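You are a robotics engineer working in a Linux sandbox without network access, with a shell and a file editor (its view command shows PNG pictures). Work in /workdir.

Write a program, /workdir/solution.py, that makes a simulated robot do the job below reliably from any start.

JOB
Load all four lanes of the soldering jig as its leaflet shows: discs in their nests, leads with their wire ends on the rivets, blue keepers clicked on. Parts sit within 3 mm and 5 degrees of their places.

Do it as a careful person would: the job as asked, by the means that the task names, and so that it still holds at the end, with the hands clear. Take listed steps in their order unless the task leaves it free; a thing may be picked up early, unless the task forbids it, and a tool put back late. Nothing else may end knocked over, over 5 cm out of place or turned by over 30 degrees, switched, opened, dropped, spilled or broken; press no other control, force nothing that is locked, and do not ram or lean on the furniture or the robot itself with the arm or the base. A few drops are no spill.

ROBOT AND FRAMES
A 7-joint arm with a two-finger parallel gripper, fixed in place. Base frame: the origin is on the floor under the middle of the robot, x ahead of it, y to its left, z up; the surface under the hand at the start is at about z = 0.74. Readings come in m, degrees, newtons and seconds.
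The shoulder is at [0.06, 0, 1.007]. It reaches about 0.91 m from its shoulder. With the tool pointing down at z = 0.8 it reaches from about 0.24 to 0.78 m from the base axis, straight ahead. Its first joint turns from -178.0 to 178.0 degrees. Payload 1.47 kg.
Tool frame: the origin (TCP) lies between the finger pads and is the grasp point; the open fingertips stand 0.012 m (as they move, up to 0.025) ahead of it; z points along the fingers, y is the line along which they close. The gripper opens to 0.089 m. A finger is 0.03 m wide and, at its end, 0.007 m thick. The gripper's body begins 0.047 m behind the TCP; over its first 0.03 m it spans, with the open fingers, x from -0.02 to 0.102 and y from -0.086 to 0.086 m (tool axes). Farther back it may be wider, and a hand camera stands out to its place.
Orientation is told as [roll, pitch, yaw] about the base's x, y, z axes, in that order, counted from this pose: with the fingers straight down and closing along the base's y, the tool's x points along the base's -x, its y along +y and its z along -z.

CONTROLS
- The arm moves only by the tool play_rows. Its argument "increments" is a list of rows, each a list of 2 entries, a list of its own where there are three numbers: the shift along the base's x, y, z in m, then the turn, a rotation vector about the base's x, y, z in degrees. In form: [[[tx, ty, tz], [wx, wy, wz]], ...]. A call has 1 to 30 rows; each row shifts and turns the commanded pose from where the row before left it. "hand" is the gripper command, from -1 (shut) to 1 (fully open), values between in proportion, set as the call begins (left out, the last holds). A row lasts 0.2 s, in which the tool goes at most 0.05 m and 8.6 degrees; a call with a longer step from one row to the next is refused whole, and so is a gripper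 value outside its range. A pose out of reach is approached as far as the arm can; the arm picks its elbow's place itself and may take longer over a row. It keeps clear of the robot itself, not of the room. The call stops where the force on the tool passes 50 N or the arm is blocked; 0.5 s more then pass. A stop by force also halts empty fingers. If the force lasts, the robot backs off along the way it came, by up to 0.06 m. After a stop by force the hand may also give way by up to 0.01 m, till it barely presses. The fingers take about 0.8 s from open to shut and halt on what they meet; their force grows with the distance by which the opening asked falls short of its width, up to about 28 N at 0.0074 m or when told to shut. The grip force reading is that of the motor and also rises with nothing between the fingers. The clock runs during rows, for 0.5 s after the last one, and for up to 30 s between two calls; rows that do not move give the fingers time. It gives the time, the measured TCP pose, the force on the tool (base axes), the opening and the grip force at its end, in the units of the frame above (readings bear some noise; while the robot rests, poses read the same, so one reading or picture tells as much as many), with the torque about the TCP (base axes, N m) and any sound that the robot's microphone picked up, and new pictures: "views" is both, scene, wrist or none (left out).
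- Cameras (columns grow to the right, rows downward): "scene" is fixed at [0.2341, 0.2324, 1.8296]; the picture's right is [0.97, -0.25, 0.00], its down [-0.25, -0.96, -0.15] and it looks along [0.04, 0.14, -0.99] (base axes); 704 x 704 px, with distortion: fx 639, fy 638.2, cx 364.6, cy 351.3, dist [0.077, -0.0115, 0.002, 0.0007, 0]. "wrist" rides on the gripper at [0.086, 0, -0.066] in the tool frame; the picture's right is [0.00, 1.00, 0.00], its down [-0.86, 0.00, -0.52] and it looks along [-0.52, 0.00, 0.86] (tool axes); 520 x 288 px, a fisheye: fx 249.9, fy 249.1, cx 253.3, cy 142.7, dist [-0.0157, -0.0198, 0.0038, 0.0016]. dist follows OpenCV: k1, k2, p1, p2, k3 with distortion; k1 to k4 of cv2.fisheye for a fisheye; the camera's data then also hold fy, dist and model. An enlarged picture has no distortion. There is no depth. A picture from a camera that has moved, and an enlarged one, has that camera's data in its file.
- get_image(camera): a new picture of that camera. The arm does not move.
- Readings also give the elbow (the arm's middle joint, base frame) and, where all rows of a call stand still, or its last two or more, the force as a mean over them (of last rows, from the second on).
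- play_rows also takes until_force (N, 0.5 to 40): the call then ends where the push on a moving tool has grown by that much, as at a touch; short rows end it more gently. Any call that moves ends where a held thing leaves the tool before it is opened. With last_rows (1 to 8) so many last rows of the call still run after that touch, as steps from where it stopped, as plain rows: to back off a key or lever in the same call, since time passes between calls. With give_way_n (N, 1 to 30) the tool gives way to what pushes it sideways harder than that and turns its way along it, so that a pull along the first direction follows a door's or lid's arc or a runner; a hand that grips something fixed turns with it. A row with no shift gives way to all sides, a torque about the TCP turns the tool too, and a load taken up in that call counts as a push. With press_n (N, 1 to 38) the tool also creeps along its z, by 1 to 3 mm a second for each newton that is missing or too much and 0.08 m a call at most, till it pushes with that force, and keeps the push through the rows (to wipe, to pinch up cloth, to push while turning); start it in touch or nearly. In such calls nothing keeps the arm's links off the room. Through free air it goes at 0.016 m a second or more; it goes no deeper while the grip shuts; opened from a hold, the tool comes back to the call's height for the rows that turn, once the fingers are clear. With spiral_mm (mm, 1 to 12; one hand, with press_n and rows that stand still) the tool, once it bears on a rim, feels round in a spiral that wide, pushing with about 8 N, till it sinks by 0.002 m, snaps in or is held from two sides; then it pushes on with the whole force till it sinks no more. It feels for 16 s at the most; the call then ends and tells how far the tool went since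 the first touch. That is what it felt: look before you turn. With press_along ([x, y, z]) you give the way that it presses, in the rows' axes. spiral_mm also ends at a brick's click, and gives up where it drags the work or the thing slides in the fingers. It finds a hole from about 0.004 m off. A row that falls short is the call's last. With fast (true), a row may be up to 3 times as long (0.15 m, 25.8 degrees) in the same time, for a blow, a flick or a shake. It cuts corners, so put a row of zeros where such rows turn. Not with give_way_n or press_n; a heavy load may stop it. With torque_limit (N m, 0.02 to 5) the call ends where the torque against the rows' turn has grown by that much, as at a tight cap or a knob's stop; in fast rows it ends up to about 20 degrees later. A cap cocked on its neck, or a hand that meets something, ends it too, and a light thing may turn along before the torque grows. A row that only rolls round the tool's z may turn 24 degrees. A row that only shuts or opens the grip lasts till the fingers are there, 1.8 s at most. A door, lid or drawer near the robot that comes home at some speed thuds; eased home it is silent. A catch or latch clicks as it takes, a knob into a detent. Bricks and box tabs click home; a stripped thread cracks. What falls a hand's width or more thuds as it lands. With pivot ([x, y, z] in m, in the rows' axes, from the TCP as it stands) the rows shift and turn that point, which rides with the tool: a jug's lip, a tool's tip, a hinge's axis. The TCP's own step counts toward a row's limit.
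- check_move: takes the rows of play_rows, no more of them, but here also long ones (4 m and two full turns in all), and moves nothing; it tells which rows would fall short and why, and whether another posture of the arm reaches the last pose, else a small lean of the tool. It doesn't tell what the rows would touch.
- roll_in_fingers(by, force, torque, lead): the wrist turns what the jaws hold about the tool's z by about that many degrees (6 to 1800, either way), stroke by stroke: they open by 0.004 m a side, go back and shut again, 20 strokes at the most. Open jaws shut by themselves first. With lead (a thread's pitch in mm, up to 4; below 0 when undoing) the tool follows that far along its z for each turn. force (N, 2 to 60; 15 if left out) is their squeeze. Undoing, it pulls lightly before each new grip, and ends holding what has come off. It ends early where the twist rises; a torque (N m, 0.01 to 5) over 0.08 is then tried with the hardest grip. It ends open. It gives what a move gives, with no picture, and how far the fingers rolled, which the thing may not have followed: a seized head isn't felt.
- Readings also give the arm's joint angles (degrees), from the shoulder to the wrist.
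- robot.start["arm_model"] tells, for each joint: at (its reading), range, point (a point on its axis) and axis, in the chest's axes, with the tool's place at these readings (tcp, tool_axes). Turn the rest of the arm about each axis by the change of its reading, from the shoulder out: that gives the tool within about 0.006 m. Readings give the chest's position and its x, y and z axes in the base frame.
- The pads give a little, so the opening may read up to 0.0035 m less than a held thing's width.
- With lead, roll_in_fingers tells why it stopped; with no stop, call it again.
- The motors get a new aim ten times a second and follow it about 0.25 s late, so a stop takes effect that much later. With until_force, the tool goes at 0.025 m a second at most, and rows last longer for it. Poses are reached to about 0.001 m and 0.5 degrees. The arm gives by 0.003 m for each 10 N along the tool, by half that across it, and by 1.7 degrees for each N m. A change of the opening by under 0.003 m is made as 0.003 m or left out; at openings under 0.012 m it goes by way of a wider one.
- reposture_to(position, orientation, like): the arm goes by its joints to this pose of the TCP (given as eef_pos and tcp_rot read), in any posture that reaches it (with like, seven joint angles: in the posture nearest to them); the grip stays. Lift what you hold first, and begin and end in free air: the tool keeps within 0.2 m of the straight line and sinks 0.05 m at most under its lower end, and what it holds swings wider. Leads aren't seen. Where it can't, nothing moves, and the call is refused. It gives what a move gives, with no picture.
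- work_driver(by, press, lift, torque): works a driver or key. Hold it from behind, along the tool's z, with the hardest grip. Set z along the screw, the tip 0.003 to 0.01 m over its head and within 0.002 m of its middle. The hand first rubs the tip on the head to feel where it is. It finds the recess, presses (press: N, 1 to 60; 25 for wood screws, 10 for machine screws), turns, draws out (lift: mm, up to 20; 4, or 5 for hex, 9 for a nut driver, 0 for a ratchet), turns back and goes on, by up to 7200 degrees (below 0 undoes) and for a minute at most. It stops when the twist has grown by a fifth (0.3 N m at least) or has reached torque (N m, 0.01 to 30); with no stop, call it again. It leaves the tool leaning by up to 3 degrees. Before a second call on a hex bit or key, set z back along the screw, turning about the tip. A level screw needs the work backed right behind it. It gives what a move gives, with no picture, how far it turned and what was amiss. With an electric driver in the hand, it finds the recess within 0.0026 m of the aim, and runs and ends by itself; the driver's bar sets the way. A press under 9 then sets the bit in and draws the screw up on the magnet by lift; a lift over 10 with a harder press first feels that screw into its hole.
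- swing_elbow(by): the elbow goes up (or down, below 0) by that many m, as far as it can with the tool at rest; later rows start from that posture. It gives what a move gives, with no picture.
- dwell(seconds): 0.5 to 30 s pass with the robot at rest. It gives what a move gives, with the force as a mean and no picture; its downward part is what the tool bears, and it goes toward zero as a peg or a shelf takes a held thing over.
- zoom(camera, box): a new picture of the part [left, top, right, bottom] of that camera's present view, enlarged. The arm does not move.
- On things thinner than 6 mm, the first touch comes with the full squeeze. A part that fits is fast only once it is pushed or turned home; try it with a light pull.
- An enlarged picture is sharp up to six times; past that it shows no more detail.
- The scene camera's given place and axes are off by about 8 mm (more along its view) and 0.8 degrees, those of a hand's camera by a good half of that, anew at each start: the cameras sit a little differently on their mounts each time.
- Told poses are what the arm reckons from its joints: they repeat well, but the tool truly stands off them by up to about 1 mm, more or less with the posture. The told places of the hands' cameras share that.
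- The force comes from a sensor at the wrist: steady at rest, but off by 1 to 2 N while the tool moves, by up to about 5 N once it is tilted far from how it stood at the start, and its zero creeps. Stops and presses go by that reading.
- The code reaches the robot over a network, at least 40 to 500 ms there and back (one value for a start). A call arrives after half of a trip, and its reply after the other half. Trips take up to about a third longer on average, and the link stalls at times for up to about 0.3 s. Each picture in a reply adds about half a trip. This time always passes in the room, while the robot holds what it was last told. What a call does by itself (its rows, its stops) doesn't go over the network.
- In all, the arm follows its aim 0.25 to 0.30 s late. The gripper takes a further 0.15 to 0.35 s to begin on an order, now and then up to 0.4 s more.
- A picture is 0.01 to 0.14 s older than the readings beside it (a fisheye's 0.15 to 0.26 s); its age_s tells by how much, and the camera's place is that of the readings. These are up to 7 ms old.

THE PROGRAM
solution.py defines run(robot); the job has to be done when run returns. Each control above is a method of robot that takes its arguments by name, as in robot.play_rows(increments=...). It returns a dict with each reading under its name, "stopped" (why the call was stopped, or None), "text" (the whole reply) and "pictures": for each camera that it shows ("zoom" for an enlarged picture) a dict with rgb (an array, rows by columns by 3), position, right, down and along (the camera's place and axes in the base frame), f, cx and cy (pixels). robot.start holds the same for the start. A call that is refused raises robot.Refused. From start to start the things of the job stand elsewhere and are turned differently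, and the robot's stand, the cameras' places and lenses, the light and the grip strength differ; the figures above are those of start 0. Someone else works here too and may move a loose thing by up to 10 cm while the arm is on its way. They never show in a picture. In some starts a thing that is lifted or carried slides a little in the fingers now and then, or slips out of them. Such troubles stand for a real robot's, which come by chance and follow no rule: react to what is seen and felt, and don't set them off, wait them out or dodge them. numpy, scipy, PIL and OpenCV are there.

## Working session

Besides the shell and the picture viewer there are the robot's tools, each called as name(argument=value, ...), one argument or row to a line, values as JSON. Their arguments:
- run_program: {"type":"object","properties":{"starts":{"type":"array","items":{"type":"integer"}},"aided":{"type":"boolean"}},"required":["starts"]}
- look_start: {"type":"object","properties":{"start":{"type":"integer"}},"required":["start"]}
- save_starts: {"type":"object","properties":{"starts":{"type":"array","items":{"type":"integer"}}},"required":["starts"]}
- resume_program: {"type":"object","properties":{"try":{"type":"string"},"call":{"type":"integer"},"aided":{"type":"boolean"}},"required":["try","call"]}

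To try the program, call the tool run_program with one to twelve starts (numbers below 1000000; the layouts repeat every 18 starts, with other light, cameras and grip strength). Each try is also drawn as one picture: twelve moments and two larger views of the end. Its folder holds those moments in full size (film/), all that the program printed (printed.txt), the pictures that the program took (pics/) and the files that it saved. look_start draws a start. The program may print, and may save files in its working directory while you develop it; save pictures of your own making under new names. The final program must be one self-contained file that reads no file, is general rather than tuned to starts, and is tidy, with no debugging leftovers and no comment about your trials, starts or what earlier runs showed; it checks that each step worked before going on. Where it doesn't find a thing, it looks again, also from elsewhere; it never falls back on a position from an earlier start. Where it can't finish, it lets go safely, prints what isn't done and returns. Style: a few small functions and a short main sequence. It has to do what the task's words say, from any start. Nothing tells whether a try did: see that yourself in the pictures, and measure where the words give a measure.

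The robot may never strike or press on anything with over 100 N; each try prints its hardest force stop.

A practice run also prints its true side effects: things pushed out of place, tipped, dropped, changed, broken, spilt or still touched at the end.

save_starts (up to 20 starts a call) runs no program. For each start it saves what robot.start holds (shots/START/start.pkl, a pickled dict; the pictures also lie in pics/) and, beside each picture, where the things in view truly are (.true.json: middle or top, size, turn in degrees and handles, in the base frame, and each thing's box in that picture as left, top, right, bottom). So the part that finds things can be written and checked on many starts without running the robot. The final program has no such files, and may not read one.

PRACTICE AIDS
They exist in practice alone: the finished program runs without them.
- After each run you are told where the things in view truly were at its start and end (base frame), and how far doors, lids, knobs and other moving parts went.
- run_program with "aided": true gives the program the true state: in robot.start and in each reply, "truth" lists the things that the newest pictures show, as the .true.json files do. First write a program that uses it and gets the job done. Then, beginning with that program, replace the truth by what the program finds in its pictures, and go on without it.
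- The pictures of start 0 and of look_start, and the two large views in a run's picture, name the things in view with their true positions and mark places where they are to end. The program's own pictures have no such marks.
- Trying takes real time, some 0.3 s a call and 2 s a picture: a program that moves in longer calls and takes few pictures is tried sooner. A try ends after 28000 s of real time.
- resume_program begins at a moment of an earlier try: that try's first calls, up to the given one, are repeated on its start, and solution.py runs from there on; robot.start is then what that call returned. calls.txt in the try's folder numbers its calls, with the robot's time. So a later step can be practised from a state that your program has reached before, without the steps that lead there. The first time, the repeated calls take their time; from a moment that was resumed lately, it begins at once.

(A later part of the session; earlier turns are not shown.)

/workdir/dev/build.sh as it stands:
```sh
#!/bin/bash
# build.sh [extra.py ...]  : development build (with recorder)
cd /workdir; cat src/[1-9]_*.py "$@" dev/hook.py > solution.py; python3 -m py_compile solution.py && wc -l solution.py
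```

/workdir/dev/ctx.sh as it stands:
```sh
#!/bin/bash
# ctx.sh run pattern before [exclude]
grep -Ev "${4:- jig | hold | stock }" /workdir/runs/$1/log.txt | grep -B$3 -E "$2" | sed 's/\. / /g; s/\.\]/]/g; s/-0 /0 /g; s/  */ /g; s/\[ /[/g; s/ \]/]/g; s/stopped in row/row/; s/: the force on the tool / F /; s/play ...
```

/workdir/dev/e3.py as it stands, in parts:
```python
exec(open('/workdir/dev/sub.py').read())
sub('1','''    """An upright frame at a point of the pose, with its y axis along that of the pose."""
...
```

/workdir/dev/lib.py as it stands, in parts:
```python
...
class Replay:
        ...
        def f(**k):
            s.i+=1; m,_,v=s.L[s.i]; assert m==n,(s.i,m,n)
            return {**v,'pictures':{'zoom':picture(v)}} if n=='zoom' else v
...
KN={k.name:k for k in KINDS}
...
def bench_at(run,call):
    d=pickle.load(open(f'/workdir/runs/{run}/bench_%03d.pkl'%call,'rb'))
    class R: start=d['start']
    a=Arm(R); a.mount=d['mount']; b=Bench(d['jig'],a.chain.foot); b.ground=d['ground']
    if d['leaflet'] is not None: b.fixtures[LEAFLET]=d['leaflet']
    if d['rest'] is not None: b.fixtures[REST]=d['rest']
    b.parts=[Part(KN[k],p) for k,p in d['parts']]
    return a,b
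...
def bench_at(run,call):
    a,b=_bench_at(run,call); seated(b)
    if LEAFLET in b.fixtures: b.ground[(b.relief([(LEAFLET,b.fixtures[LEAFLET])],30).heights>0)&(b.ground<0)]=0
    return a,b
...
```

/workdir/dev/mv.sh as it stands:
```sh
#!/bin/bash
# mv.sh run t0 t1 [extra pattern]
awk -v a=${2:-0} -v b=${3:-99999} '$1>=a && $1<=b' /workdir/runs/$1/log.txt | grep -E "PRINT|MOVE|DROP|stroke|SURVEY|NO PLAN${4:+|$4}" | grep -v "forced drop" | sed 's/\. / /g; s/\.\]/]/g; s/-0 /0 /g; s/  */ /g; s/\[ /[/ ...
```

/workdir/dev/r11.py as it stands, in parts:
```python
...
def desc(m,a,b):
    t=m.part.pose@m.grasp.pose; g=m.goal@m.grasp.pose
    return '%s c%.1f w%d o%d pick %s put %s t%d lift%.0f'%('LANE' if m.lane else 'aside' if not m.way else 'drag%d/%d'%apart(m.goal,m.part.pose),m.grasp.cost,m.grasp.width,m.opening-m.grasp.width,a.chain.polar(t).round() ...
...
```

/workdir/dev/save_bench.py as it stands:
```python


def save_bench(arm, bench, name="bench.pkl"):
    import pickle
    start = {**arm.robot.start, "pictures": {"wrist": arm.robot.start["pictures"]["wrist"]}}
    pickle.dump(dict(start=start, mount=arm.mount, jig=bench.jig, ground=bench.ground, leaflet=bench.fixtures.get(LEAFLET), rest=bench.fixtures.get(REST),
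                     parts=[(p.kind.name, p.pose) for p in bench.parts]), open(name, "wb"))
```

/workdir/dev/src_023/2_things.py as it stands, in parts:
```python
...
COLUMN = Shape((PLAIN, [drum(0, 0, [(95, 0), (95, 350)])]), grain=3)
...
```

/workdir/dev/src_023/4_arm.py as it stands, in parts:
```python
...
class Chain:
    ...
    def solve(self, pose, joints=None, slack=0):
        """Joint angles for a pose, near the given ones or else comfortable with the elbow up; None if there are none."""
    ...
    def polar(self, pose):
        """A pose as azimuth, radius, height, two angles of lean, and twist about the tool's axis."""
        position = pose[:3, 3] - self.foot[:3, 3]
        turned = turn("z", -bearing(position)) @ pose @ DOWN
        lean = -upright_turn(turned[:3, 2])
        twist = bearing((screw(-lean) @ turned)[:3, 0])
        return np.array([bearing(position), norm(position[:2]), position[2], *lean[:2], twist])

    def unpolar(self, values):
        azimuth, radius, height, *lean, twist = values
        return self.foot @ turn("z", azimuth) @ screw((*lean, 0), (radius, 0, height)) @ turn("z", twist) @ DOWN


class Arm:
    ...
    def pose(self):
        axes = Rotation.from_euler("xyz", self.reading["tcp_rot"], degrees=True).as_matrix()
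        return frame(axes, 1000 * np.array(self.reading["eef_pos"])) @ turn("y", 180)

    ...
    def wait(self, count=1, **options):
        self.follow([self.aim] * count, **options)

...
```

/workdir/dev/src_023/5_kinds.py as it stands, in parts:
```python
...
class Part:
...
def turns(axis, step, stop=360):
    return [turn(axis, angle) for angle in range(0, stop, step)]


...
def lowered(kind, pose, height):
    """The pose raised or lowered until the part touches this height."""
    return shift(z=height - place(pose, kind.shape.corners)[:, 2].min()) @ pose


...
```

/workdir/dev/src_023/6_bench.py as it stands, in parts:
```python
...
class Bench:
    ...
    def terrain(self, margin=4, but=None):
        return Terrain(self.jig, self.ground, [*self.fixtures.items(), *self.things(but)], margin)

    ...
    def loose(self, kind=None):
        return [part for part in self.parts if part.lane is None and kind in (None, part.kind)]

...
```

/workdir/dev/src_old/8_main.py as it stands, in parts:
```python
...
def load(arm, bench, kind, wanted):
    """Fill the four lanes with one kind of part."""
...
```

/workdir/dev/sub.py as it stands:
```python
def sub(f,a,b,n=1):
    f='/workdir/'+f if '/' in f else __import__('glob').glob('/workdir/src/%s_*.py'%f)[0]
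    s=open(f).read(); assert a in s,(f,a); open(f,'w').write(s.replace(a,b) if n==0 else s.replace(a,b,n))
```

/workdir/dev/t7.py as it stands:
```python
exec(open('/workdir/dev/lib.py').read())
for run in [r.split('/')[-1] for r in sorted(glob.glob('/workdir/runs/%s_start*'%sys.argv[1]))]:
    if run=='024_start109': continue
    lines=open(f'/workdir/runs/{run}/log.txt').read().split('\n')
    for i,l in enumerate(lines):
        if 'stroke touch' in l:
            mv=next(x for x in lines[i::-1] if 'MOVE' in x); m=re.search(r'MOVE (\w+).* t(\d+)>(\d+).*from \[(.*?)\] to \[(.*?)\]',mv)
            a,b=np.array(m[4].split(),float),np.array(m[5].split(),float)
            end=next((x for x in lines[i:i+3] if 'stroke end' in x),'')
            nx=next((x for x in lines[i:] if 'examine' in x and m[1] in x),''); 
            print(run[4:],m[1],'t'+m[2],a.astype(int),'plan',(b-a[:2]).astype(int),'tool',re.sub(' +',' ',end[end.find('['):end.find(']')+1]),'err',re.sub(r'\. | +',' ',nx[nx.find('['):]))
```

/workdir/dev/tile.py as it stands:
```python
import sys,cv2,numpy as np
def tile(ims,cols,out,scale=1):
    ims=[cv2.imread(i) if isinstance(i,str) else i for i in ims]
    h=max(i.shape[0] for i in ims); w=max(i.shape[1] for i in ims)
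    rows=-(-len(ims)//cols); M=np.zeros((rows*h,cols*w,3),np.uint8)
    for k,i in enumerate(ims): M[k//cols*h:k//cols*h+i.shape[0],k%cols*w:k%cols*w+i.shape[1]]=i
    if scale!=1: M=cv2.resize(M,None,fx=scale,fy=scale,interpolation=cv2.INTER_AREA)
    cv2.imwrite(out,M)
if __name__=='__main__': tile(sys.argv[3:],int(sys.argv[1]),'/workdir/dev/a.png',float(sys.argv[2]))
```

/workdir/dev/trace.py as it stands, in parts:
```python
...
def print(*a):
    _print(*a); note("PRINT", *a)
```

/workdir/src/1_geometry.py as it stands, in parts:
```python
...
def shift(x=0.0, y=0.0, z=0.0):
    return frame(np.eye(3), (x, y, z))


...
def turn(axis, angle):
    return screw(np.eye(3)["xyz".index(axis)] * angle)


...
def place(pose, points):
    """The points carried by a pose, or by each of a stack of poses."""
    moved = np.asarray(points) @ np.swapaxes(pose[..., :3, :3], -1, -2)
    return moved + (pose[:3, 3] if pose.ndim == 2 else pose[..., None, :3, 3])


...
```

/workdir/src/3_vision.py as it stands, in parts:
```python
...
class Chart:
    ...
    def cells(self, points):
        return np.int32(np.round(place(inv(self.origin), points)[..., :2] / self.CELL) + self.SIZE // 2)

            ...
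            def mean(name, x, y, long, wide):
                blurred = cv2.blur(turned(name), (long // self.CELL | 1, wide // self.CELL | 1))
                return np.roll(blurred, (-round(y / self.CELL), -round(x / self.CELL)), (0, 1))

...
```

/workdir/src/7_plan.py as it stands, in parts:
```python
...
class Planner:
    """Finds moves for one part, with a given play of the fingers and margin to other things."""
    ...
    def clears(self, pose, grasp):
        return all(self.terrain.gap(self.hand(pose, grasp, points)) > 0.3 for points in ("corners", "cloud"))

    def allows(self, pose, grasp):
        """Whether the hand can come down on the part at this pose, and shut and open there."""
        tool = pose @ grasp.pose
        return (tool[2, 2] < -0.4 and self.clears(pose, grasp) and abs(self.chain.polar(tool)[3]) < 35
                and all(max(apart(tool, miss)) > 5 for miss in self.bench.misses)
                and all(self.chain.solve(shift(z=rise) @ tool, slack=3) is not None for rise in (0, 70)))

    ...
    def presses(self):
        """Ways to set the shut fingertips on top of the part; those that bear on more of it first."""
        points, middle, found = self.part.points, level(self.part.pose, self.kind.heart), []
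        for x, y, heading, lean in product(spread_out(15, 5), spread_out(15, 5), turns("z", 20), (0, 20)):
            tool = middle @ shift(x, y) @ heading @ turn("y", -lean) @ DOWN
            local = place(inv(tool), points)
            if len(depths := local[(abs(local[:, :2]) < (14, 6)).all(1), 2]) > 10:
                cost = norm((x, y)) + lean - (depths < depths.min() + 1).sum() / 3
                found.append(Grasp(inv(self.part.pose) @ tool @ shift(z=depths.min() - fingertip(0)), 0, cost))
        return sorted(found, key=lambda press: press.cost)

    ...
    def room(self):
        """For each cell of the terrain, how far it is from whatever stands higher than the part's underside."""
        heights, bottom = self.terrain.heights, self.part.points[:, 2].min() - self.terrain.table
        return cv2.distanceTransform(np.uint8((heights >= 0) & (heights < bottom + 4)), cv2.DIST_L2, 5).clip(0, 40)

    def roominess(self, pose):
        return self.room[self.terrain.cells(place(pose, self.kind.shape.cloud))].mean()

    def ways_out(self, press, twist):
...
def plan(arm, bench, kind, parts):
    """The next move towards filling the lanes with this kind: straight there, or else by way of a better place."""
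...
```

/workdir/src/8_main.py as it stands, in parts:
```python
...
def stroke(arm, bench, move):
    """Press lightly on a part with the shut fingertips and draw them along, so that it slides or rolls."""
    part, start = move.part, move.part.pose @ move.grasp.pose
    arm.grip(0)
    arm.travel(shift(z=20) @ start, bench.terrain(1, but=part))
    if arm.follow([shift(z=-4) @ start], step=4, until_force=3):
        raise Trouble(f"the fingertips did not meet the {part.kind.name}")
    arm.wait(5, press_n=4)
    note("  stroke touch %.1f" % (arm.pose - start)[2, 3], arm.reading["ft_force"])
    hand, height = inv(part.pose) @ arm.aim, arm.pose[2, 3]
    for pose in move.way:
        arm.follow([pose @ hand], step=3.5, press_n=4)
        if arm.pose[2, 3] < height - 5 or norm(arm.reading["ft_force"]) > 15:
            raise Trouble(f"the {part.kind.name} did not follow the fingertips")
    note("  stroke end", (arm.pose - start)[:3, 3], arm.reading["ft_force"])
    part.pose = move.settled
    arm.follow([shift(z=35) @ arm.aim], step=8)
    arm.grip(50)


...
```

```bash
cd /workdir; export OMP_NUM_THREADS=1 OPENBLAS_NUM_THREADS=1; python3 dev/t7.py '02[3-4]' | cut -c1-150 | grep -v start113; grep -h -E "stroke|drag|examine" runs/022_start0/log.txt | sed 's/\. / /g; s/  */ /g' | cut -c1-120 | tail -12
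```

```text
start100 lead t31 [-150   53   20] plan [30 -2] tool [30.1 -2.6 -0.5] err [-3.7 0.1 -0.5] [-31.5 0.2 -0.2] tilt 1 like 0.45
start101 disc t154 [ 189 -117   11] plan [-35 -29] tool [ 15.8 -49.9 -15.8] err [-11.2 -5.5 4.6] [-145.6 43.8 -24.1] tilt 19 like 0.30
start101 lead t17 [-150   29   36] plan [42 -2] tool [30.4 29.2 -0.7] err [-22.4 0  0.4] [-103.4 -0  -0 ] tilt 86 like 0.75
start101 lead t86 [-130   28   36] plan [13  5] tool [ 9.9 3. -1.1] err [-9.1 -0.5 -5.9] [-160.8 -1.5 -8.3] tilt 112 like 0.69
start101 lead t112 [-127   28   36] plan [17  0] tool [13. 11.9 -1.7] err [-0  0.9 1.2] [-180  -0  0.1] tilt 67 like 0.57
start102 disc t154 [ 127 -104   11] plan [30  5] tool [ 32. 4.2 -15.1] err [ 7  14.2 0.3] [-91.6 -57.5 119.4] tilt 120 like 0.26
start102 disc t154 [ 132 -104   11] plan [28  6] tool [30. 7.3 -0.1] err [-0.9 0  -0.4] [-0  0  0.1] tilt 154 like 0.73
start106 disc t45 [85 -3 16] plan [65 -2] tool [ 39.7 43.2 -31. ] err [ -0.4 -6.9 -13.5] [-92  152  17.6] tilt 142 like 0.27
start106 disc t0 [125 -14   0] plan [25 24] tool [ 1.8 34.9 -1.8] err [-2.4 -1  0 ] [-0  -0  0.2] tilt 0 like 0.91
start110 lead t178 [  1 403  10] plan [29 16] tool [13.9 46.7 0.4] err [ 0.8 -3.9 0 ] [ 0  0  -1.7] tilt 1 like 0.70
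start112 keeper t0 [ 65 -49   9] plan [-26  -2] tool [-24.6 -2.4 -0.3] err [ 4.2 -20.4 -0 ] [ 0  -0  0.5] tilt 0 like 0.55
start112 keeper t0 [ 60 -49   9] plan [-20  -3] tool [-20.1 -3.2 -0.1] err [ 2.9 -14.4 0 ] [ 0  0  179.7] tilt 0 like 0.44
start114 lead t178 [ -84 -201   10] plan [12 31] tool [-19.2 44.2 0.6] err [0.2 0.2 0 ] [ 0.1 0  -2.4] tilt 1 like 0.60
start114 keeper t0 [ -39 -101    9] plan [-34 -40] tool [ 3.6 -52. -31.2] err [ -8.2 -14.2 12.4] [ 0.8 -3.3 -0.7] tilt 3 like 0.00
 51.4 examine #29 keeper [-0 0.6 1.1] [-0.6 0 0 ] tilt 89 like 0.82
 73.9 examine #45 keeper [ 0 -1 -1.2] [-0.1 -0 -0 ] tilt 89 like 0.81
 73.9 PRINT drag 3 touch -0.9 [-0.4, -0.4, 2.7] [-0.5, 1.4, 4.0] moved [ 0 10.7 20.9] [-0.1 -0 -0 ] miss [ 0 -1 -1.2] [-
 96.3 examine #61 keeper [0 1.3 1.3] [12.1 -0.2 -0.1] tilt 90 like 0.79
 103.6 examine #68 keeper [ 0 -0.8 0 ] [ 0.2 -0 -0 ] tilt 90 like 0.73
```

```bash
cd /workdir; dev/build.sh dev/save_bench.py dev/trace.py
```

```text
1652 solution.py
```

run_program(
  starts=[116,117,118,119,120,121,122,123,124,125],
)

```text
start 116: the program ran to its end; ended at 1037 s after 694 calls; force stops 0; side effects: none; picture: runs/025_start116/film.png
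truly, at the start (base frame, m): black holder disc middle [0.717, 0.306, 0.751], turned -153.0 degrees; straight holder lead middle [0.252, 0.763, 0.747], turned -43.0 degrees; black holder disc middle [0.598, 0.388, 0.751], turned 64.0 degrees; straight holder lead middle [0.275, 0.674, 0.766], turned -39.0 degrees; black holder disc middle [0.519, 0.289, 0.751], turned 172.0 degrees; straight holder lead middle [0.308, 0.647, 0.766], turned -39.0 degrees; black holder disc middle [0.732, 0.4, 0.751], turned 40.0 degrees; straight holder lead middle [0.34, 0.621, 0.766], turned -39.0 degrees; blue keeper middle [0.634, 0.234, 0.747], turned 4.0 degrees; blue keeper middle [0.513, 0.166, 0.747], turned 167.0 degrees; blue keeper middle [0.629, 0.339, 0.747], turned 37.0 degrees; blue keeper middle [0.577, 0.188, 0.747], turned -94.0 degrees; lead rest middle [0.269, 0.633, 0.754], turned -39.0 degrees
truly, at the end (base frame, m): black holder disc middle [0.48, 0.597, 0.773], turned -135.0 degrees; straight holder lead middle [0.366, 0.483, 0.77], turned -45.0 degrees; black holder disc middle [0.553, 0.523, 0.773], turned -135.0 degrees; straight holder lead middle [0.476, 0.372, 0.77], turned -45.0 degrees; black holder disc middle [0.516, 0.56, 0.773], turned -135.0 degrees; straight holder lead middle [0.439, 0.41, 0.77], turned -45.0 degrees; black holder disc middle [0.589, 0.487, 0.773], turned -135.0 degrees; straight holder lead middle [0.403, 0.446, 0.77], turned -45.0 degrees; blue keeper middle [0.527, 0.424, 0.785], turned 135.0 degrees; blue keeper middle [0.49, 0.46, 0.785], turned 135.0 degrees; blue keeper middle [0.416, 0.534, 0.785], turned 135.0 degrees; blue keeper middle [0.453, 0.497, 0.785], turned 135.0 degrees
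Setback: the disc slipped out of the fingers.
Setback: the lead does not sit in its place.
Setback: a lead has been knocked out of its place.
All four lanes are loaded.
sim 1037 cpu 193 calls 695 pics 153

start 117: the program ran to its end; ended at 1091 s after 596 calls; force stops 0; side effects: none; picture: runs/025_start117/film.png
truly, at the start (base frame, m): black holder disc middle [0.588, 0.231, 0.751], turned -67.0 degrees; straight holder lead middle [0.395, 0.471, 0.765], turned -23.0 degrees; black holder disc middle [0.574, 0.296, 0.751], turned -128.0 degrees; straight holder lead middle [0.145, 0.657, 0.747], turned 138.0 degrees; black holder disc middle [0.673, 0.37, 0.751], turned 117.0 degrees; straight holder lead middle [0.227, 0.531, 0.766], turned -40.0 degrees; black holder disc middle [0.626, 0.341, 0.751], turned 62.0 degrees; straight holder lead middle [0.259, 0.504, 0.766], turned -40.0 degrees; blue keeper middle [0.455, 0.261, 0.747], turned -143.0 degrees; blue keeper middle [0.679, 0.293, 0.747], turned 11.0 degrees; blue keeper middle [0.44, 0.156, 0.747], turned -180.0 degrees; blue keeper middle [0.484, 0.215, 0.747], turned -30.0 degrees
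truly, at the end (base frame, m): black holder disc middle [0.518, 0.488, 0.773], turned -134.0 degrees; straight holder lead middle [0.367, 0.411, 0.77], turned -45.0 degrees; black holder disc middle [0.555, 0.451, 0.773], turned -136.0 degrees; straight holder lead middle [0.44, 0.336, 0.77], turned -45.0 degrees; black holder disc middle [0.444, 0.562, 0.773], turned -134.0 degrees; straight holder lead middle [0.331, 0.448, 0.77], turned -45.0 degrees; black holder disc middle [0.481, 0.525, 0.773], turned -136.0 degrees; straight holder lead middle [0.403, 0.374, 0.77], turned -45.0 degrees; blue keeper middle [0.381, 0.499, 0.785], turned 135.0 degrees; blue keeper middle [0.418, 0.462, 0.785], turned 135.0 degrees; blue keeper middle [0.491, 0.388, 0.785], turned 135.0 degrees; blue keeper middle [0.455, 0.425, 0.785], turned 135.0 degrees
Setback: the lead does not sit in its place.
All four lanes are loaded.
sim 1090 cpu 162 calls 597 pics 122

start 118: the program ran to its end; ended at 785 s after 538 calls; force stops 0; side effects: none; picture: runs/025_start118/film.png
truly, at the start (base frame, m): black holder disc middle [0.611, -0.28, 0.751], turned 109.0 degrees; straight holder lead middle [0.453, 0.308, 0.766], turned -90.0 degrees; black holder disc middle [0.419, -0.223, 0.751], turned 175.0 degrees; straight holder lead middle [0.472, 0.365, 0.747], turned 85.0 degrees; black holder disc middle [0.375, -0.144, 0.751], turned 101.0 degrees; straight holder lead middle [0.453, 0.224, 0.766], turned -90.0 degrees; black holder disc middle [0.529, -0.286, 0.751], turned -112.0 degrees; straight holder lead middle [0.431, 0.13, 0.752], turned 81.0 degrees; blue keeper middle [0.426, -0.164, 0.747], turned -113.0 degrees; blue keeper middle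 [0.538, -0.233, 0.747], turned 7.0 degrees; blue keeper middle [0.555, -0.168, 0.747], turned -61.0 degrees; blue keeper middle [0.311, -0.249, 0.747], turned 71.0 degrees; lead rest middle [0.417, 0.245, 0.754], turned -90.0 degrees; leaflet middle [0.777, -0.029, 0.873], turned -88.0 degrees
truly, at the end (base frame, m): black holder disc middle [0.61, 0.083, 0.773], turned -180.0 degrees; straight holder lead middle [0.449, -0.021, 0.77], turned -90.0 degrees; black holder disc middle [0.61, -0.021, 0.773], turned 180.0 degrees; straight holder lead middle [0.45, 0.031, 0.77], turned -90.0 degrees; black holder disc middle [0.61, -0.073, 0.773], turned 180.0 degrees; straight holder lead middle [0.45, -0.073, 0.77], turned -90.0 degrees; black holder disc middle [0.61, 0.031, 0.773], turned -180.0 degrees; straight holder lead middle [0.45, 0.083, 0.77], turned -90.0 degrees; blue keeper middle [0.522, -0.073, 0.785], turned -90.0 degrees; blue keeper middle [0.522, 0.083, 0.785], turned 90.0 degrees; blue keeper middle [0.522, -0.021, 0.785], turned 90.0 degrees; blue keeper middle [0.522, 0.031, 0.785], turned 90.0 degrees
Setback: the lead does not sit in its place.
All four lanes are loaded.
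sim 784 cpu 125 calls 539 pics 113

start 119: the program ran to its end; ended at 858 s after 509 calls; force stops 0; side effects: none; picture: runs/025_start119/film.png
truly, at the start (base frame, m): black holder disc middle [0.603, 0.407, 0.751], turned 5.0 degrees; straight holder lead middle [0.134, 0.676, 0.766], turned -64.0 degrees; black holder disc middle [0.644, 0.361, 0.751], turned 116.0 degrees; straight holder lead middle [0.153, 0.638, 0.766], turned -64.0 degrees; black holder disc middle [0.47, 0.227, 0.751], turned 119.0 degrees; straight holder lead middle [0.172, 0.601, 0.766], turned -64.0 degrees; black holder disc middle [0.456, 0.562, 0.751], turned -48.0 degrees; straight holder lead middle [0.284, 0.508, 0.757], turned -39.0 degrees; blue keeper middle [0.433, 0.289, 0.747], turned -143.0 degrees; blue keeper middle [0.378, 0.223, 0.747], turned 24.0 degrees; blue keeper middle [0.399, 0.137, 0.747], turned -168.0 degrees; blue keeper middle [0.499, 0.324, 0.747], turned -87.0 degrees
truly, at the end (base frame, m): black holder disc middle [0.409, 0.524, 0.773], turned -133.0 degrees; straight holder lead middle [0.369, 0.337, 0.77], turned -45.0 degrees; black holder disc middle [0.372, 0.561, 0.773], turned -135.0 degrees; straight holder lead middle [0.332, 0.374, 0.77], turned -45.0 degrees; black holder disc middle [0.446, 0.487, 0.773], turned -135.0 degrees; straight holder lead middle [0.296, 0.411, 0.77], turned -45.0 degrees; black holder disc middle [0.483, 0.451, 0.773], turned -135.0 degrees; straight holder lead middle [0.259, 0.448, 0.77], turned -45.0 degrees; blue keeper middle [0.31, 0.499, 0.785], turned 135.0 degrees; blue keeper middle [0.421, 0.388, 0.785], turned 135.0 degrees; blue keeper middle [0.384,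 0.425, 0.785], turned 135.0 degrees; blue keeper middle [0.347, 0.462, 0.785], turned 135.0 degrees
Setback: the disc is not where it seemed to be.
All four lanes are loaded.
sim 857 cpu 191 calls 510 pics 105

start 120: the program ran to its end; ended at 1073 s after 504 calls; force stops 0; side effects: none; picture: runs/025_start120/film.png
truly, at the start (base frame, m): black holder disc middle [0.325, -0.307, 0.751], turned -90.0 degrees; straight holder lead middle [0.465, 0.244, 0.766], turned -81.0 degrees; black holder disc middle [0.597, -0.247, 0.751], turned -82.0 degrees; straight holder lead middle [0.471, 0.203, 0.766], turned -81.0 degrees; black holder disc middle [0.387, -0.353, 0.751], turned -149.0 degrees; straight holder lead middle [0.477, 0.161, 0.766], turned -81.0 degrees; black holder disc middle [0.538, -0.356, 0.751], turned -75.0 degrees; straight holder lead middle [0.481, 0.067, 0.749], turned 106.0 degrees; blue keeper middle [0.542, -0.294, 0.747], turned 21.0 degrees; blue keeper middle [0.658, -0.087, 0.747], turned 96.0 degrees; blue keeper middle [0.39, -0.243, 0.747], turned 11.0 degrees; blue keeper middle [0.648, -0.276, 0.747], turned 14.0 degrees
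truly, at the end (base frame, m): black holder disc middle [0.611, -0.121, 0.773], turned -179.0 degrees; straight holder lead middle [0.45, -0.173, 0.77], turned -90.0 degrees; black holder disc middle [0.611, -0.174, 0.773], turned 180.0 degrees; straight holder lead middle [0.45, -0.121, 0.77], turned -90.0 degrees; black holder disc middle [0.61, -0.069, 0.773], turned -180.0 degrees; straight holder lead middle [0.45, -0.069, 0.77], turned -90.0 degrees; black holder disc middle [0.611, -0.017, 0.773], turned -180.0 degrees; straight holder lead middle [0.45, -0.017, 0.77], turned -90.0 degrees; blue keeper middle [0.522, -0.017, 0.785], turned 90.0 degrees; blue keeper middle [0.522, -0.173, 0.785], turned 90.0 degrees; blue keeper middle [0.522, -0.121, 0.785], turned 90.0 degrees; blue keeper middle [0.522, -0.069, 0.785], turned 90.0 degrees
All four lanes are loaded.
sim 1071 cpu 178 calls 505 pics 95

start 121: the program ran to its end; ended at 937 s after 521 calls; force stops 0; side effects: none; picture: runs/025_start121/film.png
truly, at the start (base frame, m): black holder disc middle [0.617, -0.179, 0.751], turned -53.0 degrees; straight holder lead middle [0.457, 0.258, 0.766], turned -90.0 degrees; black holder disc middle [0.612, -0.243, 0.751], turned -137.0 degrees; straight holder lead middle [0.436, 0.317, 0.747], turned 90.0 degrees; black holder disc middle [0.499, -0.21, 0.751], turned -20.0 degrees; straight holder lead middle [0.456, 0.174, 0.766], turned -90.0 degrees; black holder disc middle [0.525, -0.267, 0.751], turned -108.0 degrees; straight holder lead middle [0.435, -0.012, 0.755], turned 156.0 degrees; blue keeper middle [0.306, -0.254, 0.747], turned 163.0 degrees; blue keeper middle [0.305, -0.333, 0.747], turned 153.0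 degrees; blue keeper middle [0.372, -0.287, 0.747], turned -15.0 degrees; blue keeper middle [0.628, -0.31, 0.747], turned -150.0 degrees; lead rest middle [0.421, 0.196, 0.754], turned -90.0 degrees
truly, at the end (base frame, m): black holder disc middle [0.609, -0.123, 0.773], turned -178.0 degrees; straight holder lead middle [0.45, -0.019, 0.77], turned -90.0 degrees; black holder disc middle [0.611, 0.033, 0.773], turned -180.0 degrees; straight holder lead middle [0.449, 0.034, 0.77], turned -90.0 degrees; black holder disc middle [0.61, -0.071, 0.773], turned -180.0 degrees; straight holder lead middle [0.45, -0.07, 0.77], turned -90.0 degrees; black holder disc middle [0.61, -0.018, 0.773], turned -180.0 degrees; straight holder lead middle [0.45, -0.122, 0.77], turned -90.0 degrees; blue keeper middle [0.522, -0.019, 0.785], turned 90.0 degrees; blue keeper middle [0.522, 0.033, 0.785], turned 90.0 degrees; blue keeper middle [0.522, -0.071, 0.785], turned 90.0 degrees; blue keeper middle [0.522, -0.123, 0.785], turned 90.0 degrees
Setback: the disc is not where it seemed to be.
All four lanes are loaded.
sim 936 cpu 188 calls 522 pics 107

start 122: the program ran to its end; ended at 870 s after 482 calls; force stops 0; side effects: none; picture: runs/025_start122/film.png
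truly, at the start (base frame, m): black holder disc middle [0.399, 0.057, 0.751], turned 65.0 degrees; straight holder lead middle [0.147, 0.57, 0.766], turned -44.0 degrees; black holder disc middle [0.724, 0.376, 0.751], turned -5.0 degrees; straight holder lead middle [0.106, 0.654, 0.747], turned -48.0 degrees; black holder disc middle [0.615, 0.407, 0.751], turned 108.0 degrees; straight holder lead middle [0.208, 0.512, 0.766], turned -44.0 degrees; black holder disc middle [0.531, 0.291, 0.751], turned 19.0 degrees; straight holder lead middle [0.238, 0.482, 0.766], turned -44.0 degrees; blue keeper middle [0.367, 0.107, 0.747], turned 100.0 degrees; blue keeper middle [0.414, 0.202, 0.747], turned 146.0 degrees; blue keeper middle [0.611, 0.252, 0.747], turned -157.0 degrees; blue keeper middle [0.476, 0.246, 0.747], turned -46.0 degrees; lead rest middle [0.168, 0.501, 0.754], turned -44.0 degrees; leaflet middle [0.568, 0.662, 0.873], turned -43.0 degrees
truly, at the end (base frame, m): black holder disc middle [0.445, 0.488, 0.773], turned -135.0 degrees; straight holder lead middle [0.368, 0.339, 0.77], turned -45.0 degrees; black holder disc middle [0.518, 0.415, 0.773], turned -135.0 degrees; straight holder lead middle [0.331, 0.376, 0.77], turned -45.0 degrees; black holder disc middle [0.408, 0.526, 0.773], turned -135.0 degrees; straight holder lead middle [0.404, 0.302, 0.77], turned -45.0 degrees; black holder disc middle [0.481, 0.452, 0.773], turned -133.0 degrees; straight holder lead middle [0.294, 0.412, 0.77], turned -45.0 degrees; blue keeper middle [0.456, 0.353, 0.785], turned 135.0 degrees; blue keeper middle [0.419, 0.39, 0.785], turned 135.0 degrees; blue keeper middle [0.346, 0.463, 0.785], turned 135.0 degrees; blue keeper middle [0.383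, 0.426, 0.785], turned 135.0 degrees
All four lanes are loaded.
sim 870 cpu 147 calls 483 pics 91

start 123: the program ran to its end; ended at 1126 s after 609 calls; force stops 0; side effects: none; picture: runs/025_start123/film.png
truly, at the start (base frame, m): black holder disc middle [0.721, 0.238, 0.751], turned 10.0 degrees; straight holder lead middle [0.294, 0.506, 0.766], turned -44.0 degrees; black holder disc middle [0.514, 0.064, 0.751], turned -45.0 degrees; straight holder lead middle [0.237, 0.552, 0.747], turned 142.0 degrees; black holder disc middle [0.621, 0.153, 0.751], turned -16.0 degrees; straight holder lead middle [0.355, 0.448, 0.766], turned -44.0 degrees; black holder disc middle [0.591, 0.054, 0.751], turned 119.0 degrees; straight holder lead middle [0.444, 0.433, 0.753], turned 150.0 degrees; blue keeper middle [0.752, 0.332, 0.747], turned -58.0 degrees; blue keeper middle [0.791, 0.253, 0.747], turned -49.0 degrees; blue keeper middle [0.701, 0.155, 0.747], turned -97.0 degrees; blue keeper middle [0.794, 0.166, 0.747], turned 161.0 degrees
truly, at the end (base frame, m): black holder disc middle [0.586, 0.419, 0.773], turned -135.0 degrees; straight holder lead middle [0.547, 0.231, 0.77], turned -45.0 degrees; black holder disc middle [0.66, 0.345, 0.773], turned -134.0 degrees; straight holder lead middle [0.51, 0.268, 0.77], turned -45.0 degrees; black holder disc middle [0.623, 0.382, 0.773], turned -135.0 degrees; straight holder lead middle [0.436, 0.342, 0.77], turned -45.0 degrees; black holder disc middle [0.549, 0.456, 0.773], turned -135.0 degrees; straight holder lead middle [0.473, 0.305, 0.77], turned -45.0 degrees; blue keeper middle [0.561, 0.319, 0.785], turned 135.0 degrees; blue keeper middle [0.524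, 0.356, 0.785], turned 135.0 degrees; blue keeper middle [0.487, 0.392, 0.785], turned 135.0 degrees; blue keeper middle [0.598, 0.282, 0.785], turned 135.0 degrees
Setback: the lead did not go into its place.
All four lanes are loaded.
sim 1125 cpu 189 calls 610 pics 124

start 124: the program ran to its end; ended at 513 s after 242 calls; force stops 0; side effects: none; picture: runs/025_start124/film.png
truly, at the start (base frame, m): black holder disc middle [0.491, 0.281, 0.751], turned 129.0 degrees; straight holder lead middle [0.138, 0.573, 0.766], turned -45.0 degrees; black holder disc middle [0.464, 0.233, 0.751], turned -179.0 degrees; straight holder lead middle [0.167, 0.544, 0.766], turned -45.0 degrees; black holder disc middle [0.697, 0.368, 0.751], turned -69.0 degrees; straight holder lead middle [0.197, 0.514, 0.766], turned -45.0 degrees; black holder disc middle [0.578, 0.33, 0.751], turned 170.0 degrees; straight holder lead middle [0.327, 0.504, 0.754], turned 124.0 degrees; blue keeper middle [0.475, 0.129, 0.747], turned 61.0 degrees; blue keeper middle [0.405, 0.085, 0.747], turned -4.0 degrees; blue keeper middle [0.399, 0.171, 0.747], turned 16.0 degrees; blue keeper middle [0.603, 0.245, 0.747], turned -106.0 degrees; lead rest middle [0.157, 0.504, 0.754], turned -45.0 degrees; yellow tray middle [-0.095, 0.661, 0.755], turned -45.0 degrees
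truly, at the end (base frame, m): black holder disc middle [0.482, 0.453, 0.773], turned -135.0 degrees; straight holder lead middle [0.138, 0.573, 0.766], turned -45.0 degrees; black holder disc middle [0.445, 0.49, 0.773], turned -135.0 degrees; straight holder lead middle [0.167, 0.544, 0.766], turned -45.0 degrees; black holder disc middle [0.786, 0.401, 0.751], turned -70.0 degrees; straight holder lead middle [0.197, 0.514, 0.766], turned -45.0 degrees; black holder disc middle [0.408, 0.526, 0.773], turned -135.0 degrees; straight holder lead middle [0.327, 0.504, 0.754], turned 124.0 degrees; blue keeper middle [0.405, 0.085, 0.747], turned -4.0 degrees; blue keeper middle [0.399, 0.171, 0.747], turned 16.0 degrees; blue keeper middle [0.603, 0.245, 0.747], turned -106.0 degrees; leaflet middle [0.567, 0.658, 0.873], turned -48.0 degrees
Setback: the disc could not be lifted cleanly.
Setback: the disc cannot be taken.
Setback: the disc cannot be taken.
Setback: the disc cannot be taken.
Setback: the disc cannot be taken.
Setback: the disc cannot be taken.
Setback: the disc cannot be taken.
Setback: the disc cannot be taken.
Not loaded: 1 disc(s), 4 lead(s), 4 keeper(s).
sim 513 cpu 204 calls 243 pics 68

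start 125: the program ran to its end; ended at 759 s after 453 calls; force stops 0; side effects: none; picture: runs/025_start125/film.png
truly, at the start (base frame, m): black holder disc middle [0.561, 0.232, 0.751], turned -65.0 degrees; straight holder lead middle [0.131, 0.743, 0.747], turned -58.0 degrees; black holder disc middle [0.495, 0.351, 0.751], turned 150.0 degrees; straight holder lead middle [0.195, 0.632, 0.766], turned -43.0 degrees; black holder disc middle [0.413, 0.257, 0.751], turned -120.0 degrees; straight holder lead middle [0.226, 0.603, 0.766], turned -43.0 degrees; black holder disc middle [0.604, 0.307, 0.751], turned 53.0 degrees; straight holder lead middle [0.257, 0.575, 0.766], turned -43.0 degrees; blue keeper middle [0.417, 0.169, 0.747], turned 10.0 degrees; blue keeper middle [0.6, 0.382, 0.747], turned 87.0 degrees; blue keeper middle [0.486, 0.24, 0.747], turned 56.0 degrees; blue keeper middle [0.47, 0.155, 0.747], turned -127.0 degrees; lead rest middle [0.187, 0.592, 0.754], turned -43.0 degrees
truly, at the end (base frame, m): black holder disc middle [0.444, 0.632, 0.773], turned -135.0 degrees; straight holder lead middle [0.441, 0.408, 0.77], turned -45.0 degrees; black holder disc middle [0.554, 0.522, 0.773], turned -135.0 degrees; straight holder lead middle [0.33, 0.518, 0.77], turned -45.0 degrees; black holder disc middle [0.517, 0.558, 0.773], turned -135.0 degrees; straight holder lead middle [0.404, 0.445, 0.77], turned -45.0 degrees; black holder disc middle [0.481, 0.595, 0.773], turned -135.0 degrees; straight holder lead middle [0.367, 0.481, 0.77], turned -45.0 degrees; blue keeper middle [0.455, 0.496, 0.785], turned 135.0 degrees; blue keeper middle [0.418, 0.532, 0.785], turned 135.0 degrees; blue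 keeper middle [0.491, 0.459, 0.785], turned 135.0 degrees; blue keeper middle [0.381, 0.569, 0.785], turned 135.0 degrees
All four lanes are loaded.
sim 758 cpu 122 calls 454 pics 89
```

```bash
cd /workdir; export OMP_NUM_THREADS=1 OPENBLAS_NUM_THREADS=1; dev/mv.sh 025_start124 140 330 "examine|call"; ls runs/025_start124/bench*; cat > dev/t8.py <<'E'
exec(open('/workdir/dev/lib.py').read())
run='025_start124'; bc=sorted(int(f[-7:-4]) for f in glob.glob(f'/workdir/runs/{run}/bench_*'))[2]
a,b=bench_at(run,bc); p=b.loose(DISC)[0]; print(p.pose[:3,3], np.array(a.robot.start['arm_model']['range']).T)
P=Planner(a,b,p,4,0); n=[0]*5
for g in DISC.grasps:
    t=p.pose@g.pose
    c=[t[2,2]<-.4, P.clears(p.pose,g), abs(a.chain.polar(t)[3])<35]
    if all(c):
        n[0]+=1
        s=[a.chain.solve(shift(z=r)@t,slack=3) for r in (0,70)]
        n[1]+=s[0] is not None; n[2]+=s[1] is not None
        if s[0] is not None: print(round(g.cost,1),g.width,a.chain.polar(t).round()[[1,3,4,5]],s[0].round(),s[1] is not None)
print(n)
for lean in (0,20,30,40,50,60,66):
    print(lean,[max([r for r in range(600,950,5) if a.chain.solve(a.chain.unpolar([30,r,z,0,-lean,0]),slack=3) is not None],default=0) for z in (765,835)])
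E
python3 dev/t8.py | head -40
```

```text
 158.0 examine #104 disc [0.4 0.5 -0.6] [0.4 -1.4 0.3] tilt 1 like 0.80
 168.3 examine #111 disc [0.8 -1.1 0] [0 0 0.6] tilt 0 like 0.94
 168.3 MOVE disc c3.0 o14 lane None t0>0 from [181 -240 0] to [-14 -214]
 181.5 !! the disc could not be lifted cleanly.
 197.2 SURVEY #130 llllkkkkDDDd
 197.2 NO PLAN disc 9
 223.7 examine #137 disc [1.4 -0.7 0] [0 0 1] tilt 0 like 0.95
 223.7 NO PLAN disc 1
 223.7 !! the disc cannot be taken.
 243.9 SURVEY #147 llllkkkkDDDd
 243.9 NO PLAN disc 9
 268.7 examine #154 disc [0 0.1 0] [0 0 0.1] tilt 0 like 0.96
 268.7 NO PLAN disc 1
 268.7 !! the disc cannot be taken.
 290.6 SURVEY #164 llllkkkkDDDd
 290.6 NO PLAN disc 9
 315.6 examine #171 disc [0 0.1 0] [0 0 -0.1] tilt 0 like 0.96
 315.6 NO PLAN disc 1
 315.6 !! the disc cannot be taken.
runs/025_start124/bench_024.pkl
runs/025_start124/bench_131.pkl
runs/025_start124/bench_148.pkl
runs/025_start124/bench_165.pkl
runs/025_start124/bench_183.pkl
runs/025_start124/bench_200.pkl
runs/025_start124/bench_217.pkl
runs/025_start124/bench_235.pkl
[786.77 397.6  741.09] [[-175. -116. -175.   -3. -175.  -95. -175.]
 [ 175.  118.  175.  181.  175.  178.  175.]]
[102, 0, 0, 0, 0]
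0 [710, 705]
20 [790, 790]
30 [820, 825]
40 [845, 850]
50 [855, 870]
60 [860, 875]
66 [855, 875]
```

```bash
cd /workdir; export OMP_NUM_THREADS=1 OPENBLAS_NUM_THREADS=1; cat > dev/t9.py <<'E'
exec(open('/workdir/dev/lib.py').read())
from multiprocessing import Pool
a,b=bench_at('025_start124',148); b.ground[:]=0; b.fixtures={COLUMN:b.fixtures[COLUMN]}; table=b.jig[2,3]
b.jig=a.chain.foot@turn('z',20)@shift(600,0,table)
def one(job):
    name,si,yaw=job; k=KN[name]
    def pose(r): return lowered(k,a.chain.foot@turn('z',20)@shift(r)@turn('z',yaw)@k.stances[si]@shift(*np.negative(k.heart)),table)
    p=Part(k,pose(800)); b.parts=[p]; P=Planner(a,b,p,14,4)
    G=[g for g in k.grasps if (p.pose@g.pose)[2,2]<-.4 and P.clears(p.pose,g)]
    G.sort(key=lambda g:a.chain.polar(p.pose@g.pose)[4]); best=0
    for r in range(760,900,10):
        p.pose=pose(r)
        if not any(P.allows(p.pose,g) for g in G[:60]): break
        best=r
    return best
for name,si in (('disc',0),('disc',1),('keeper',0),('keeper',1),('keeper',3),('lead',0)):
    with Pool(2) as Q: print(name,si,len(KN[name].grasps),Q.map(one,[(name,si,y) for y in range(0,181,15)]),flush=True)
E
time python3 dev/t9.py; python3 - <<'E'
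import json,glob,numpy as np
R={}
for f in glob.glob('/workdir/shots/*/pics/000_scene.true.json'):
    for t in json.load(open(f))['things']:
        R.setdefault(t['name'],[]).append(np.hypot(t['centre'][0]-.06,t['centre'][1]))
for k,v in R.items(): print(k,len(v),np.percentile(v,[0,50,90,97,100]).round(3))
E
```

```text
disc 0 1872 [870, 860, 860, 850, 840, 820, 800, 820, 850, 870, 890, 890, 890]
disc 1 1872 [870, 860, 850, 810, 770, 0, 0, 0, 770, 810, 840, 870, 870]
keeper 0 1484 [870, 850, 840, 820, 850, 870, 880, 870, 850, 820, 840, 850, 870]
keeper 1 1484 [880, 860, 850, 820, 840, 860, 880, 860, 850, 820, 840, 850, 870]
keeper 3 1484 [880, 870, 850, 820, 850, 870, 880, 870, 850, 820, 850, 870, 880]
lead 0 5568 [890, 890, 890, 890, 860, 800, 770, 780, 780, 800, 880, 890, 890]
black holder disc 144 [0.269 0.553 0.716 0.77  0.807]
straight holder lead 144 [0.311 0.556 0.693 0.746 0.815]
blue keeper 144 [0.273 0.483 0.681 0.753 0.774]
lead rest 16 [0.334 0.51  0.573 0.607 0.608]
leaflet 11 [0.687 0.804 0.836 0.873 0.889]
yellow tray 2 [0.523 0.623 0.703 0.717 0.723]
real	0m46.620s
user	1m21.171s
sys	0m0.840s
```

```bash
cd /workdir; export OMP_NUM_THREADS=1 OPENBLAS_NUM_THREADS=1; python3 - <<'E'
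exec(open('/workdir/dev/sub.py').read())
sub('7','turns("z", 20), (0, 20)):','turns("z", 20), (0, 20, 55)):')
sub('7','''        return self.room[self.terrain.cells(place(pose, self.kind.shape.cloud))].mean()
''','''        """The mean room around the part at this pose, less an amount for being far out."""
        points = place(pose, self.kind.shape.cloud)
        return self.room[self.terrain.cells(points)].mean() - max(norm(points.mean(0)[:2] - self.chain.foot[:2, 3]) - 720, 0)
''')
sub('8','''    arm.wait(5, press_n=4)
''','''    lightly = dict(press_n=4, press_along=[0, 0, -1])
    arm.wait(5, **lightly)
''')
sub('8','step=3.5, press_n=4)','step=3.5, **lightly)')
E
cat > dev/t10.py <<'E'
exec(open('/workdir/dev/r11.py').read().split('def one')[0])
a,b=bench_at('025_start124',148); table=b.jig[2,3]; b.parts=[p for p in b.parts if p.lane]
def one(job):
    name,si,yaw,r=job; k=KN[name]; az=0 if k is LEAD else 29
    p=Part(k,lowered(k,a.chain.foot@turn('z',az+10*(k is LEAD))@shift(r)@turn('z',yaw)@k.stances[si]@shift(*np.negative(k.heart)),table)); b.parts=[q for q in b.parts if q.lane]+[p]; out=[]; t=time.time(); b.ground[:]=0
    for _ in range(5):
        m=plan(a,b,k,[p])
        if not m: out.append('FAIL'); break
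        out.append(desc(m,a,b)); p.pose=m.settled; p.tries+=1
        if m.lane: break
    return '%s %.0fs: %s'%(job,time.time()-t,' | '.join([o[:44] for o in out[:1]]+[o[:9] for o in out[1:]]))
with Pool(2) as P:
    for o in P.imap(one,[('disc',0,81,828),('disc',0,90,850),('disc',0,270,870),('disc',1,90,700),('disc',1,90,840),('keeper',1,45,840),('keeper',1,135,865),('lead',0,90,800),('lead',0,90,850)]): print(o,flush=True)
E
python3 dev/t10.py
```

```text
('disc', 0, 81, 828) 37s: drag70/6 c57.3 w0 o0 pick [  1 -55] put [ -2 | aside c2. | LANE c0.0
('disc', 0, 90, 850) 36s: drag71/18 c57.3 w0 o0 pick [ 10 -54] put [ - | aside c3. | LANE c0.0
('disc', 0, 270, 870) 41s: drag71/18 c57.0 w0 o0 pick [-10 -54] put [   | aside c3. | LANE c0.0
('disc', 1, 90, 700) 4s: aside c3.0 w25 o14 pick [3 0] put [ 0 -3] t1 | aside c3. | LANE c0.0
('disc', 1, 90, 840) 56s: drag72/18 c47.3 w0 o0 pick [-10 -54] put [   | drag53/78 | aside c4. | LANE c0.0
('keeper', 1, 45, 840) 44s: drag70/0 c54.7 w0 o0 pick [  5 -55] put [  5 | aside c3. | aside c0. | LANE c0.0
('keeper', 1, 135, 865) 42s: drag70/0 c54.3 w0 o0 pick [ -5 -55] put [ -5 | aside c3. | aside c0. | LANE c0.0
('lead', 0, 90, 800) 12s: aside c6.2 w9 o4 pick [ 17 -26] put [  2 -31 | LANE c0.1
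('lead', 0, 90, 850) 63s: drag98/18 c56.3 w0 o0 pick [ 10 -54] put [ - | aside c4. | LANE c0.1
```

```bash
cd /workdir; for s in 116 117 118 123; do echo == $s; dev/ctx.sh 025_start$s "Setback: (the lead|a lead)" 5 " jig | stock | steady|call|SURVEY|picked" | sed 's/pick \[.*from/from/' | cut -c1-100; done; grep -h " seat " runs/025_start116/log.txt | sed 's/\. / /g; s/  */ /g' | awk '$1>480 && $1<700' | tr '\n' ';'
```

```text
== 116
 458.6 MOVE lead c0.1 o14 lane 78 t1>0 from [-205 -165 10] to [-185 77]
 471.1 hold #343 [0 -0.3 0] [0 0 0] w 9.2
 474.8 lower 0.0 0.0 [0.6 0.1 -0.5]
 482.9 examine #354 lead [0.7 -0.8 0.4] [-38.1 0.2 0] tilt 38 like 0.67
 482.9 seat [0.6 -0.4 0] [-38.1 0.2 0.1]
 482.9 !! the lead does not sit in its place.
--
 507.2 seat [0.7 -0.5 -0.1] [0 -0.1 0]
 533.9 examine #386 lead [-0.3 -0.3 -3] [0 1.5 -0.2] tilt 1 like 0.71
 533.9 seat [-0.3 -0.1 -6] [0 1.5 -0.2]
 539.4 examine #392 lead [0.5 0.1 2.8] [7.3 -1.3 0.1] tilt 7 like 0.68
 539.4 seat [0.3 -0.3 -0.3] [7.3 0.1 -0.2]
 539.4 !! a lead has been knocked out of its place.
== 117
 411.0 MOVE lead c0.1 o14 lane 26 t0>0 from [-198 200 26] to [-184 25]
 427.7 hold #246 [0 -0.6 0] [0 0 -0] w 9.2
 432.4 lower 0.0 0.0 [0.6 0.7 0.8]
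 442.8 examine #257 lead [0.2 0.5 -0.2] [-6.2 0.4 -0.2] tilt 6 like 0.68
 442.8 seat [0.7 0.2 -0.4] [-6.2 0.4 -0.2]
 442.8 !! the lead does not sit in its place.
== 118
 283.9 hold #202 [0 0.3 0] [0 0 -0.2] w 9.2
 286.8 lower 0.0 0.0 [0.8 -0.2 10.6]
 291.2 lower -0.5 0.0 [-0.7 0.2 -0.6]
 299.4 examine #216 lead [-0.2 -1 0.4] [7 0.4 -0.1] tilt 7 like 0.74
 299.4 seat [0.3 -0.8 0] [7 0.4 -0.2]
 299.4 !! the lead does not sit in its place.
== 123
 330.5 lower 1.5 0.0 [1.8 -0.5 10.5]
 335.1 lower -3.0 0.0 [-3.6 -0.3 10.6]
 339.4 lower 3.0 0.0 [3.5 0 10.8]
 344.0 lower -4.5 0.0 [-5 -0.7 9.7]
 348.7 lower 4.5 0.0 [5.1 -0.3 8.8]
 350.0 !! the lead did not go into its place.
 482.9 seat [ 0.6 -0.4 -0 ] [-38.1 0.2 0.1]; 507.2 seat [ 0.7 -0.5 -0.1] [-0 -0.1 0 ]; 533.9 seat [-0.3 -0.1 -6 ] [-0 1.5 -0.2]; 539.4 seat [ 0.3 -0.3 -0.3] [ 7.3 0.1 -0.2]; 561.9 seat [-0.9 -0.3 -1 ] [-0 0.2 -0.2]; 583.2 seat [ -0.5 -0.2 -10.4] [ 0 3.7 -0.2]; 588.6 seat [ 0.1 -0.4 -1 ] [-0 -0.1 -0.2]; 595.5 seat [ 0 -0.1 -9.8] [0 3.5 0.3]; 601.0 seat [ 0.7 -0.1 -0.5] [-0 0.1 0.3]; 608.1 seat [ 0.3 -0.3 -5.3] [-0 1.8 0 ]; 615.1 seat [ 0.7 -0.4 -0.3] [-0 0.2 0 ]; 623.1 seat [ 0.9 -0.6 0.3] [-0 -0 0.]; 629.3 seat [0.8 0 0.1] [ 0.2 -0.2 -0.2]; 634.6 seat [0.8 0 0.2] [-0 -0.2 0.3]; 639.9 seat [0.4 0.2 0.2] [ 0.4 -0.5 0.1]; 645.2 seat [0.4 0.3 0.5] [-0 -0.8 0.1];
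```

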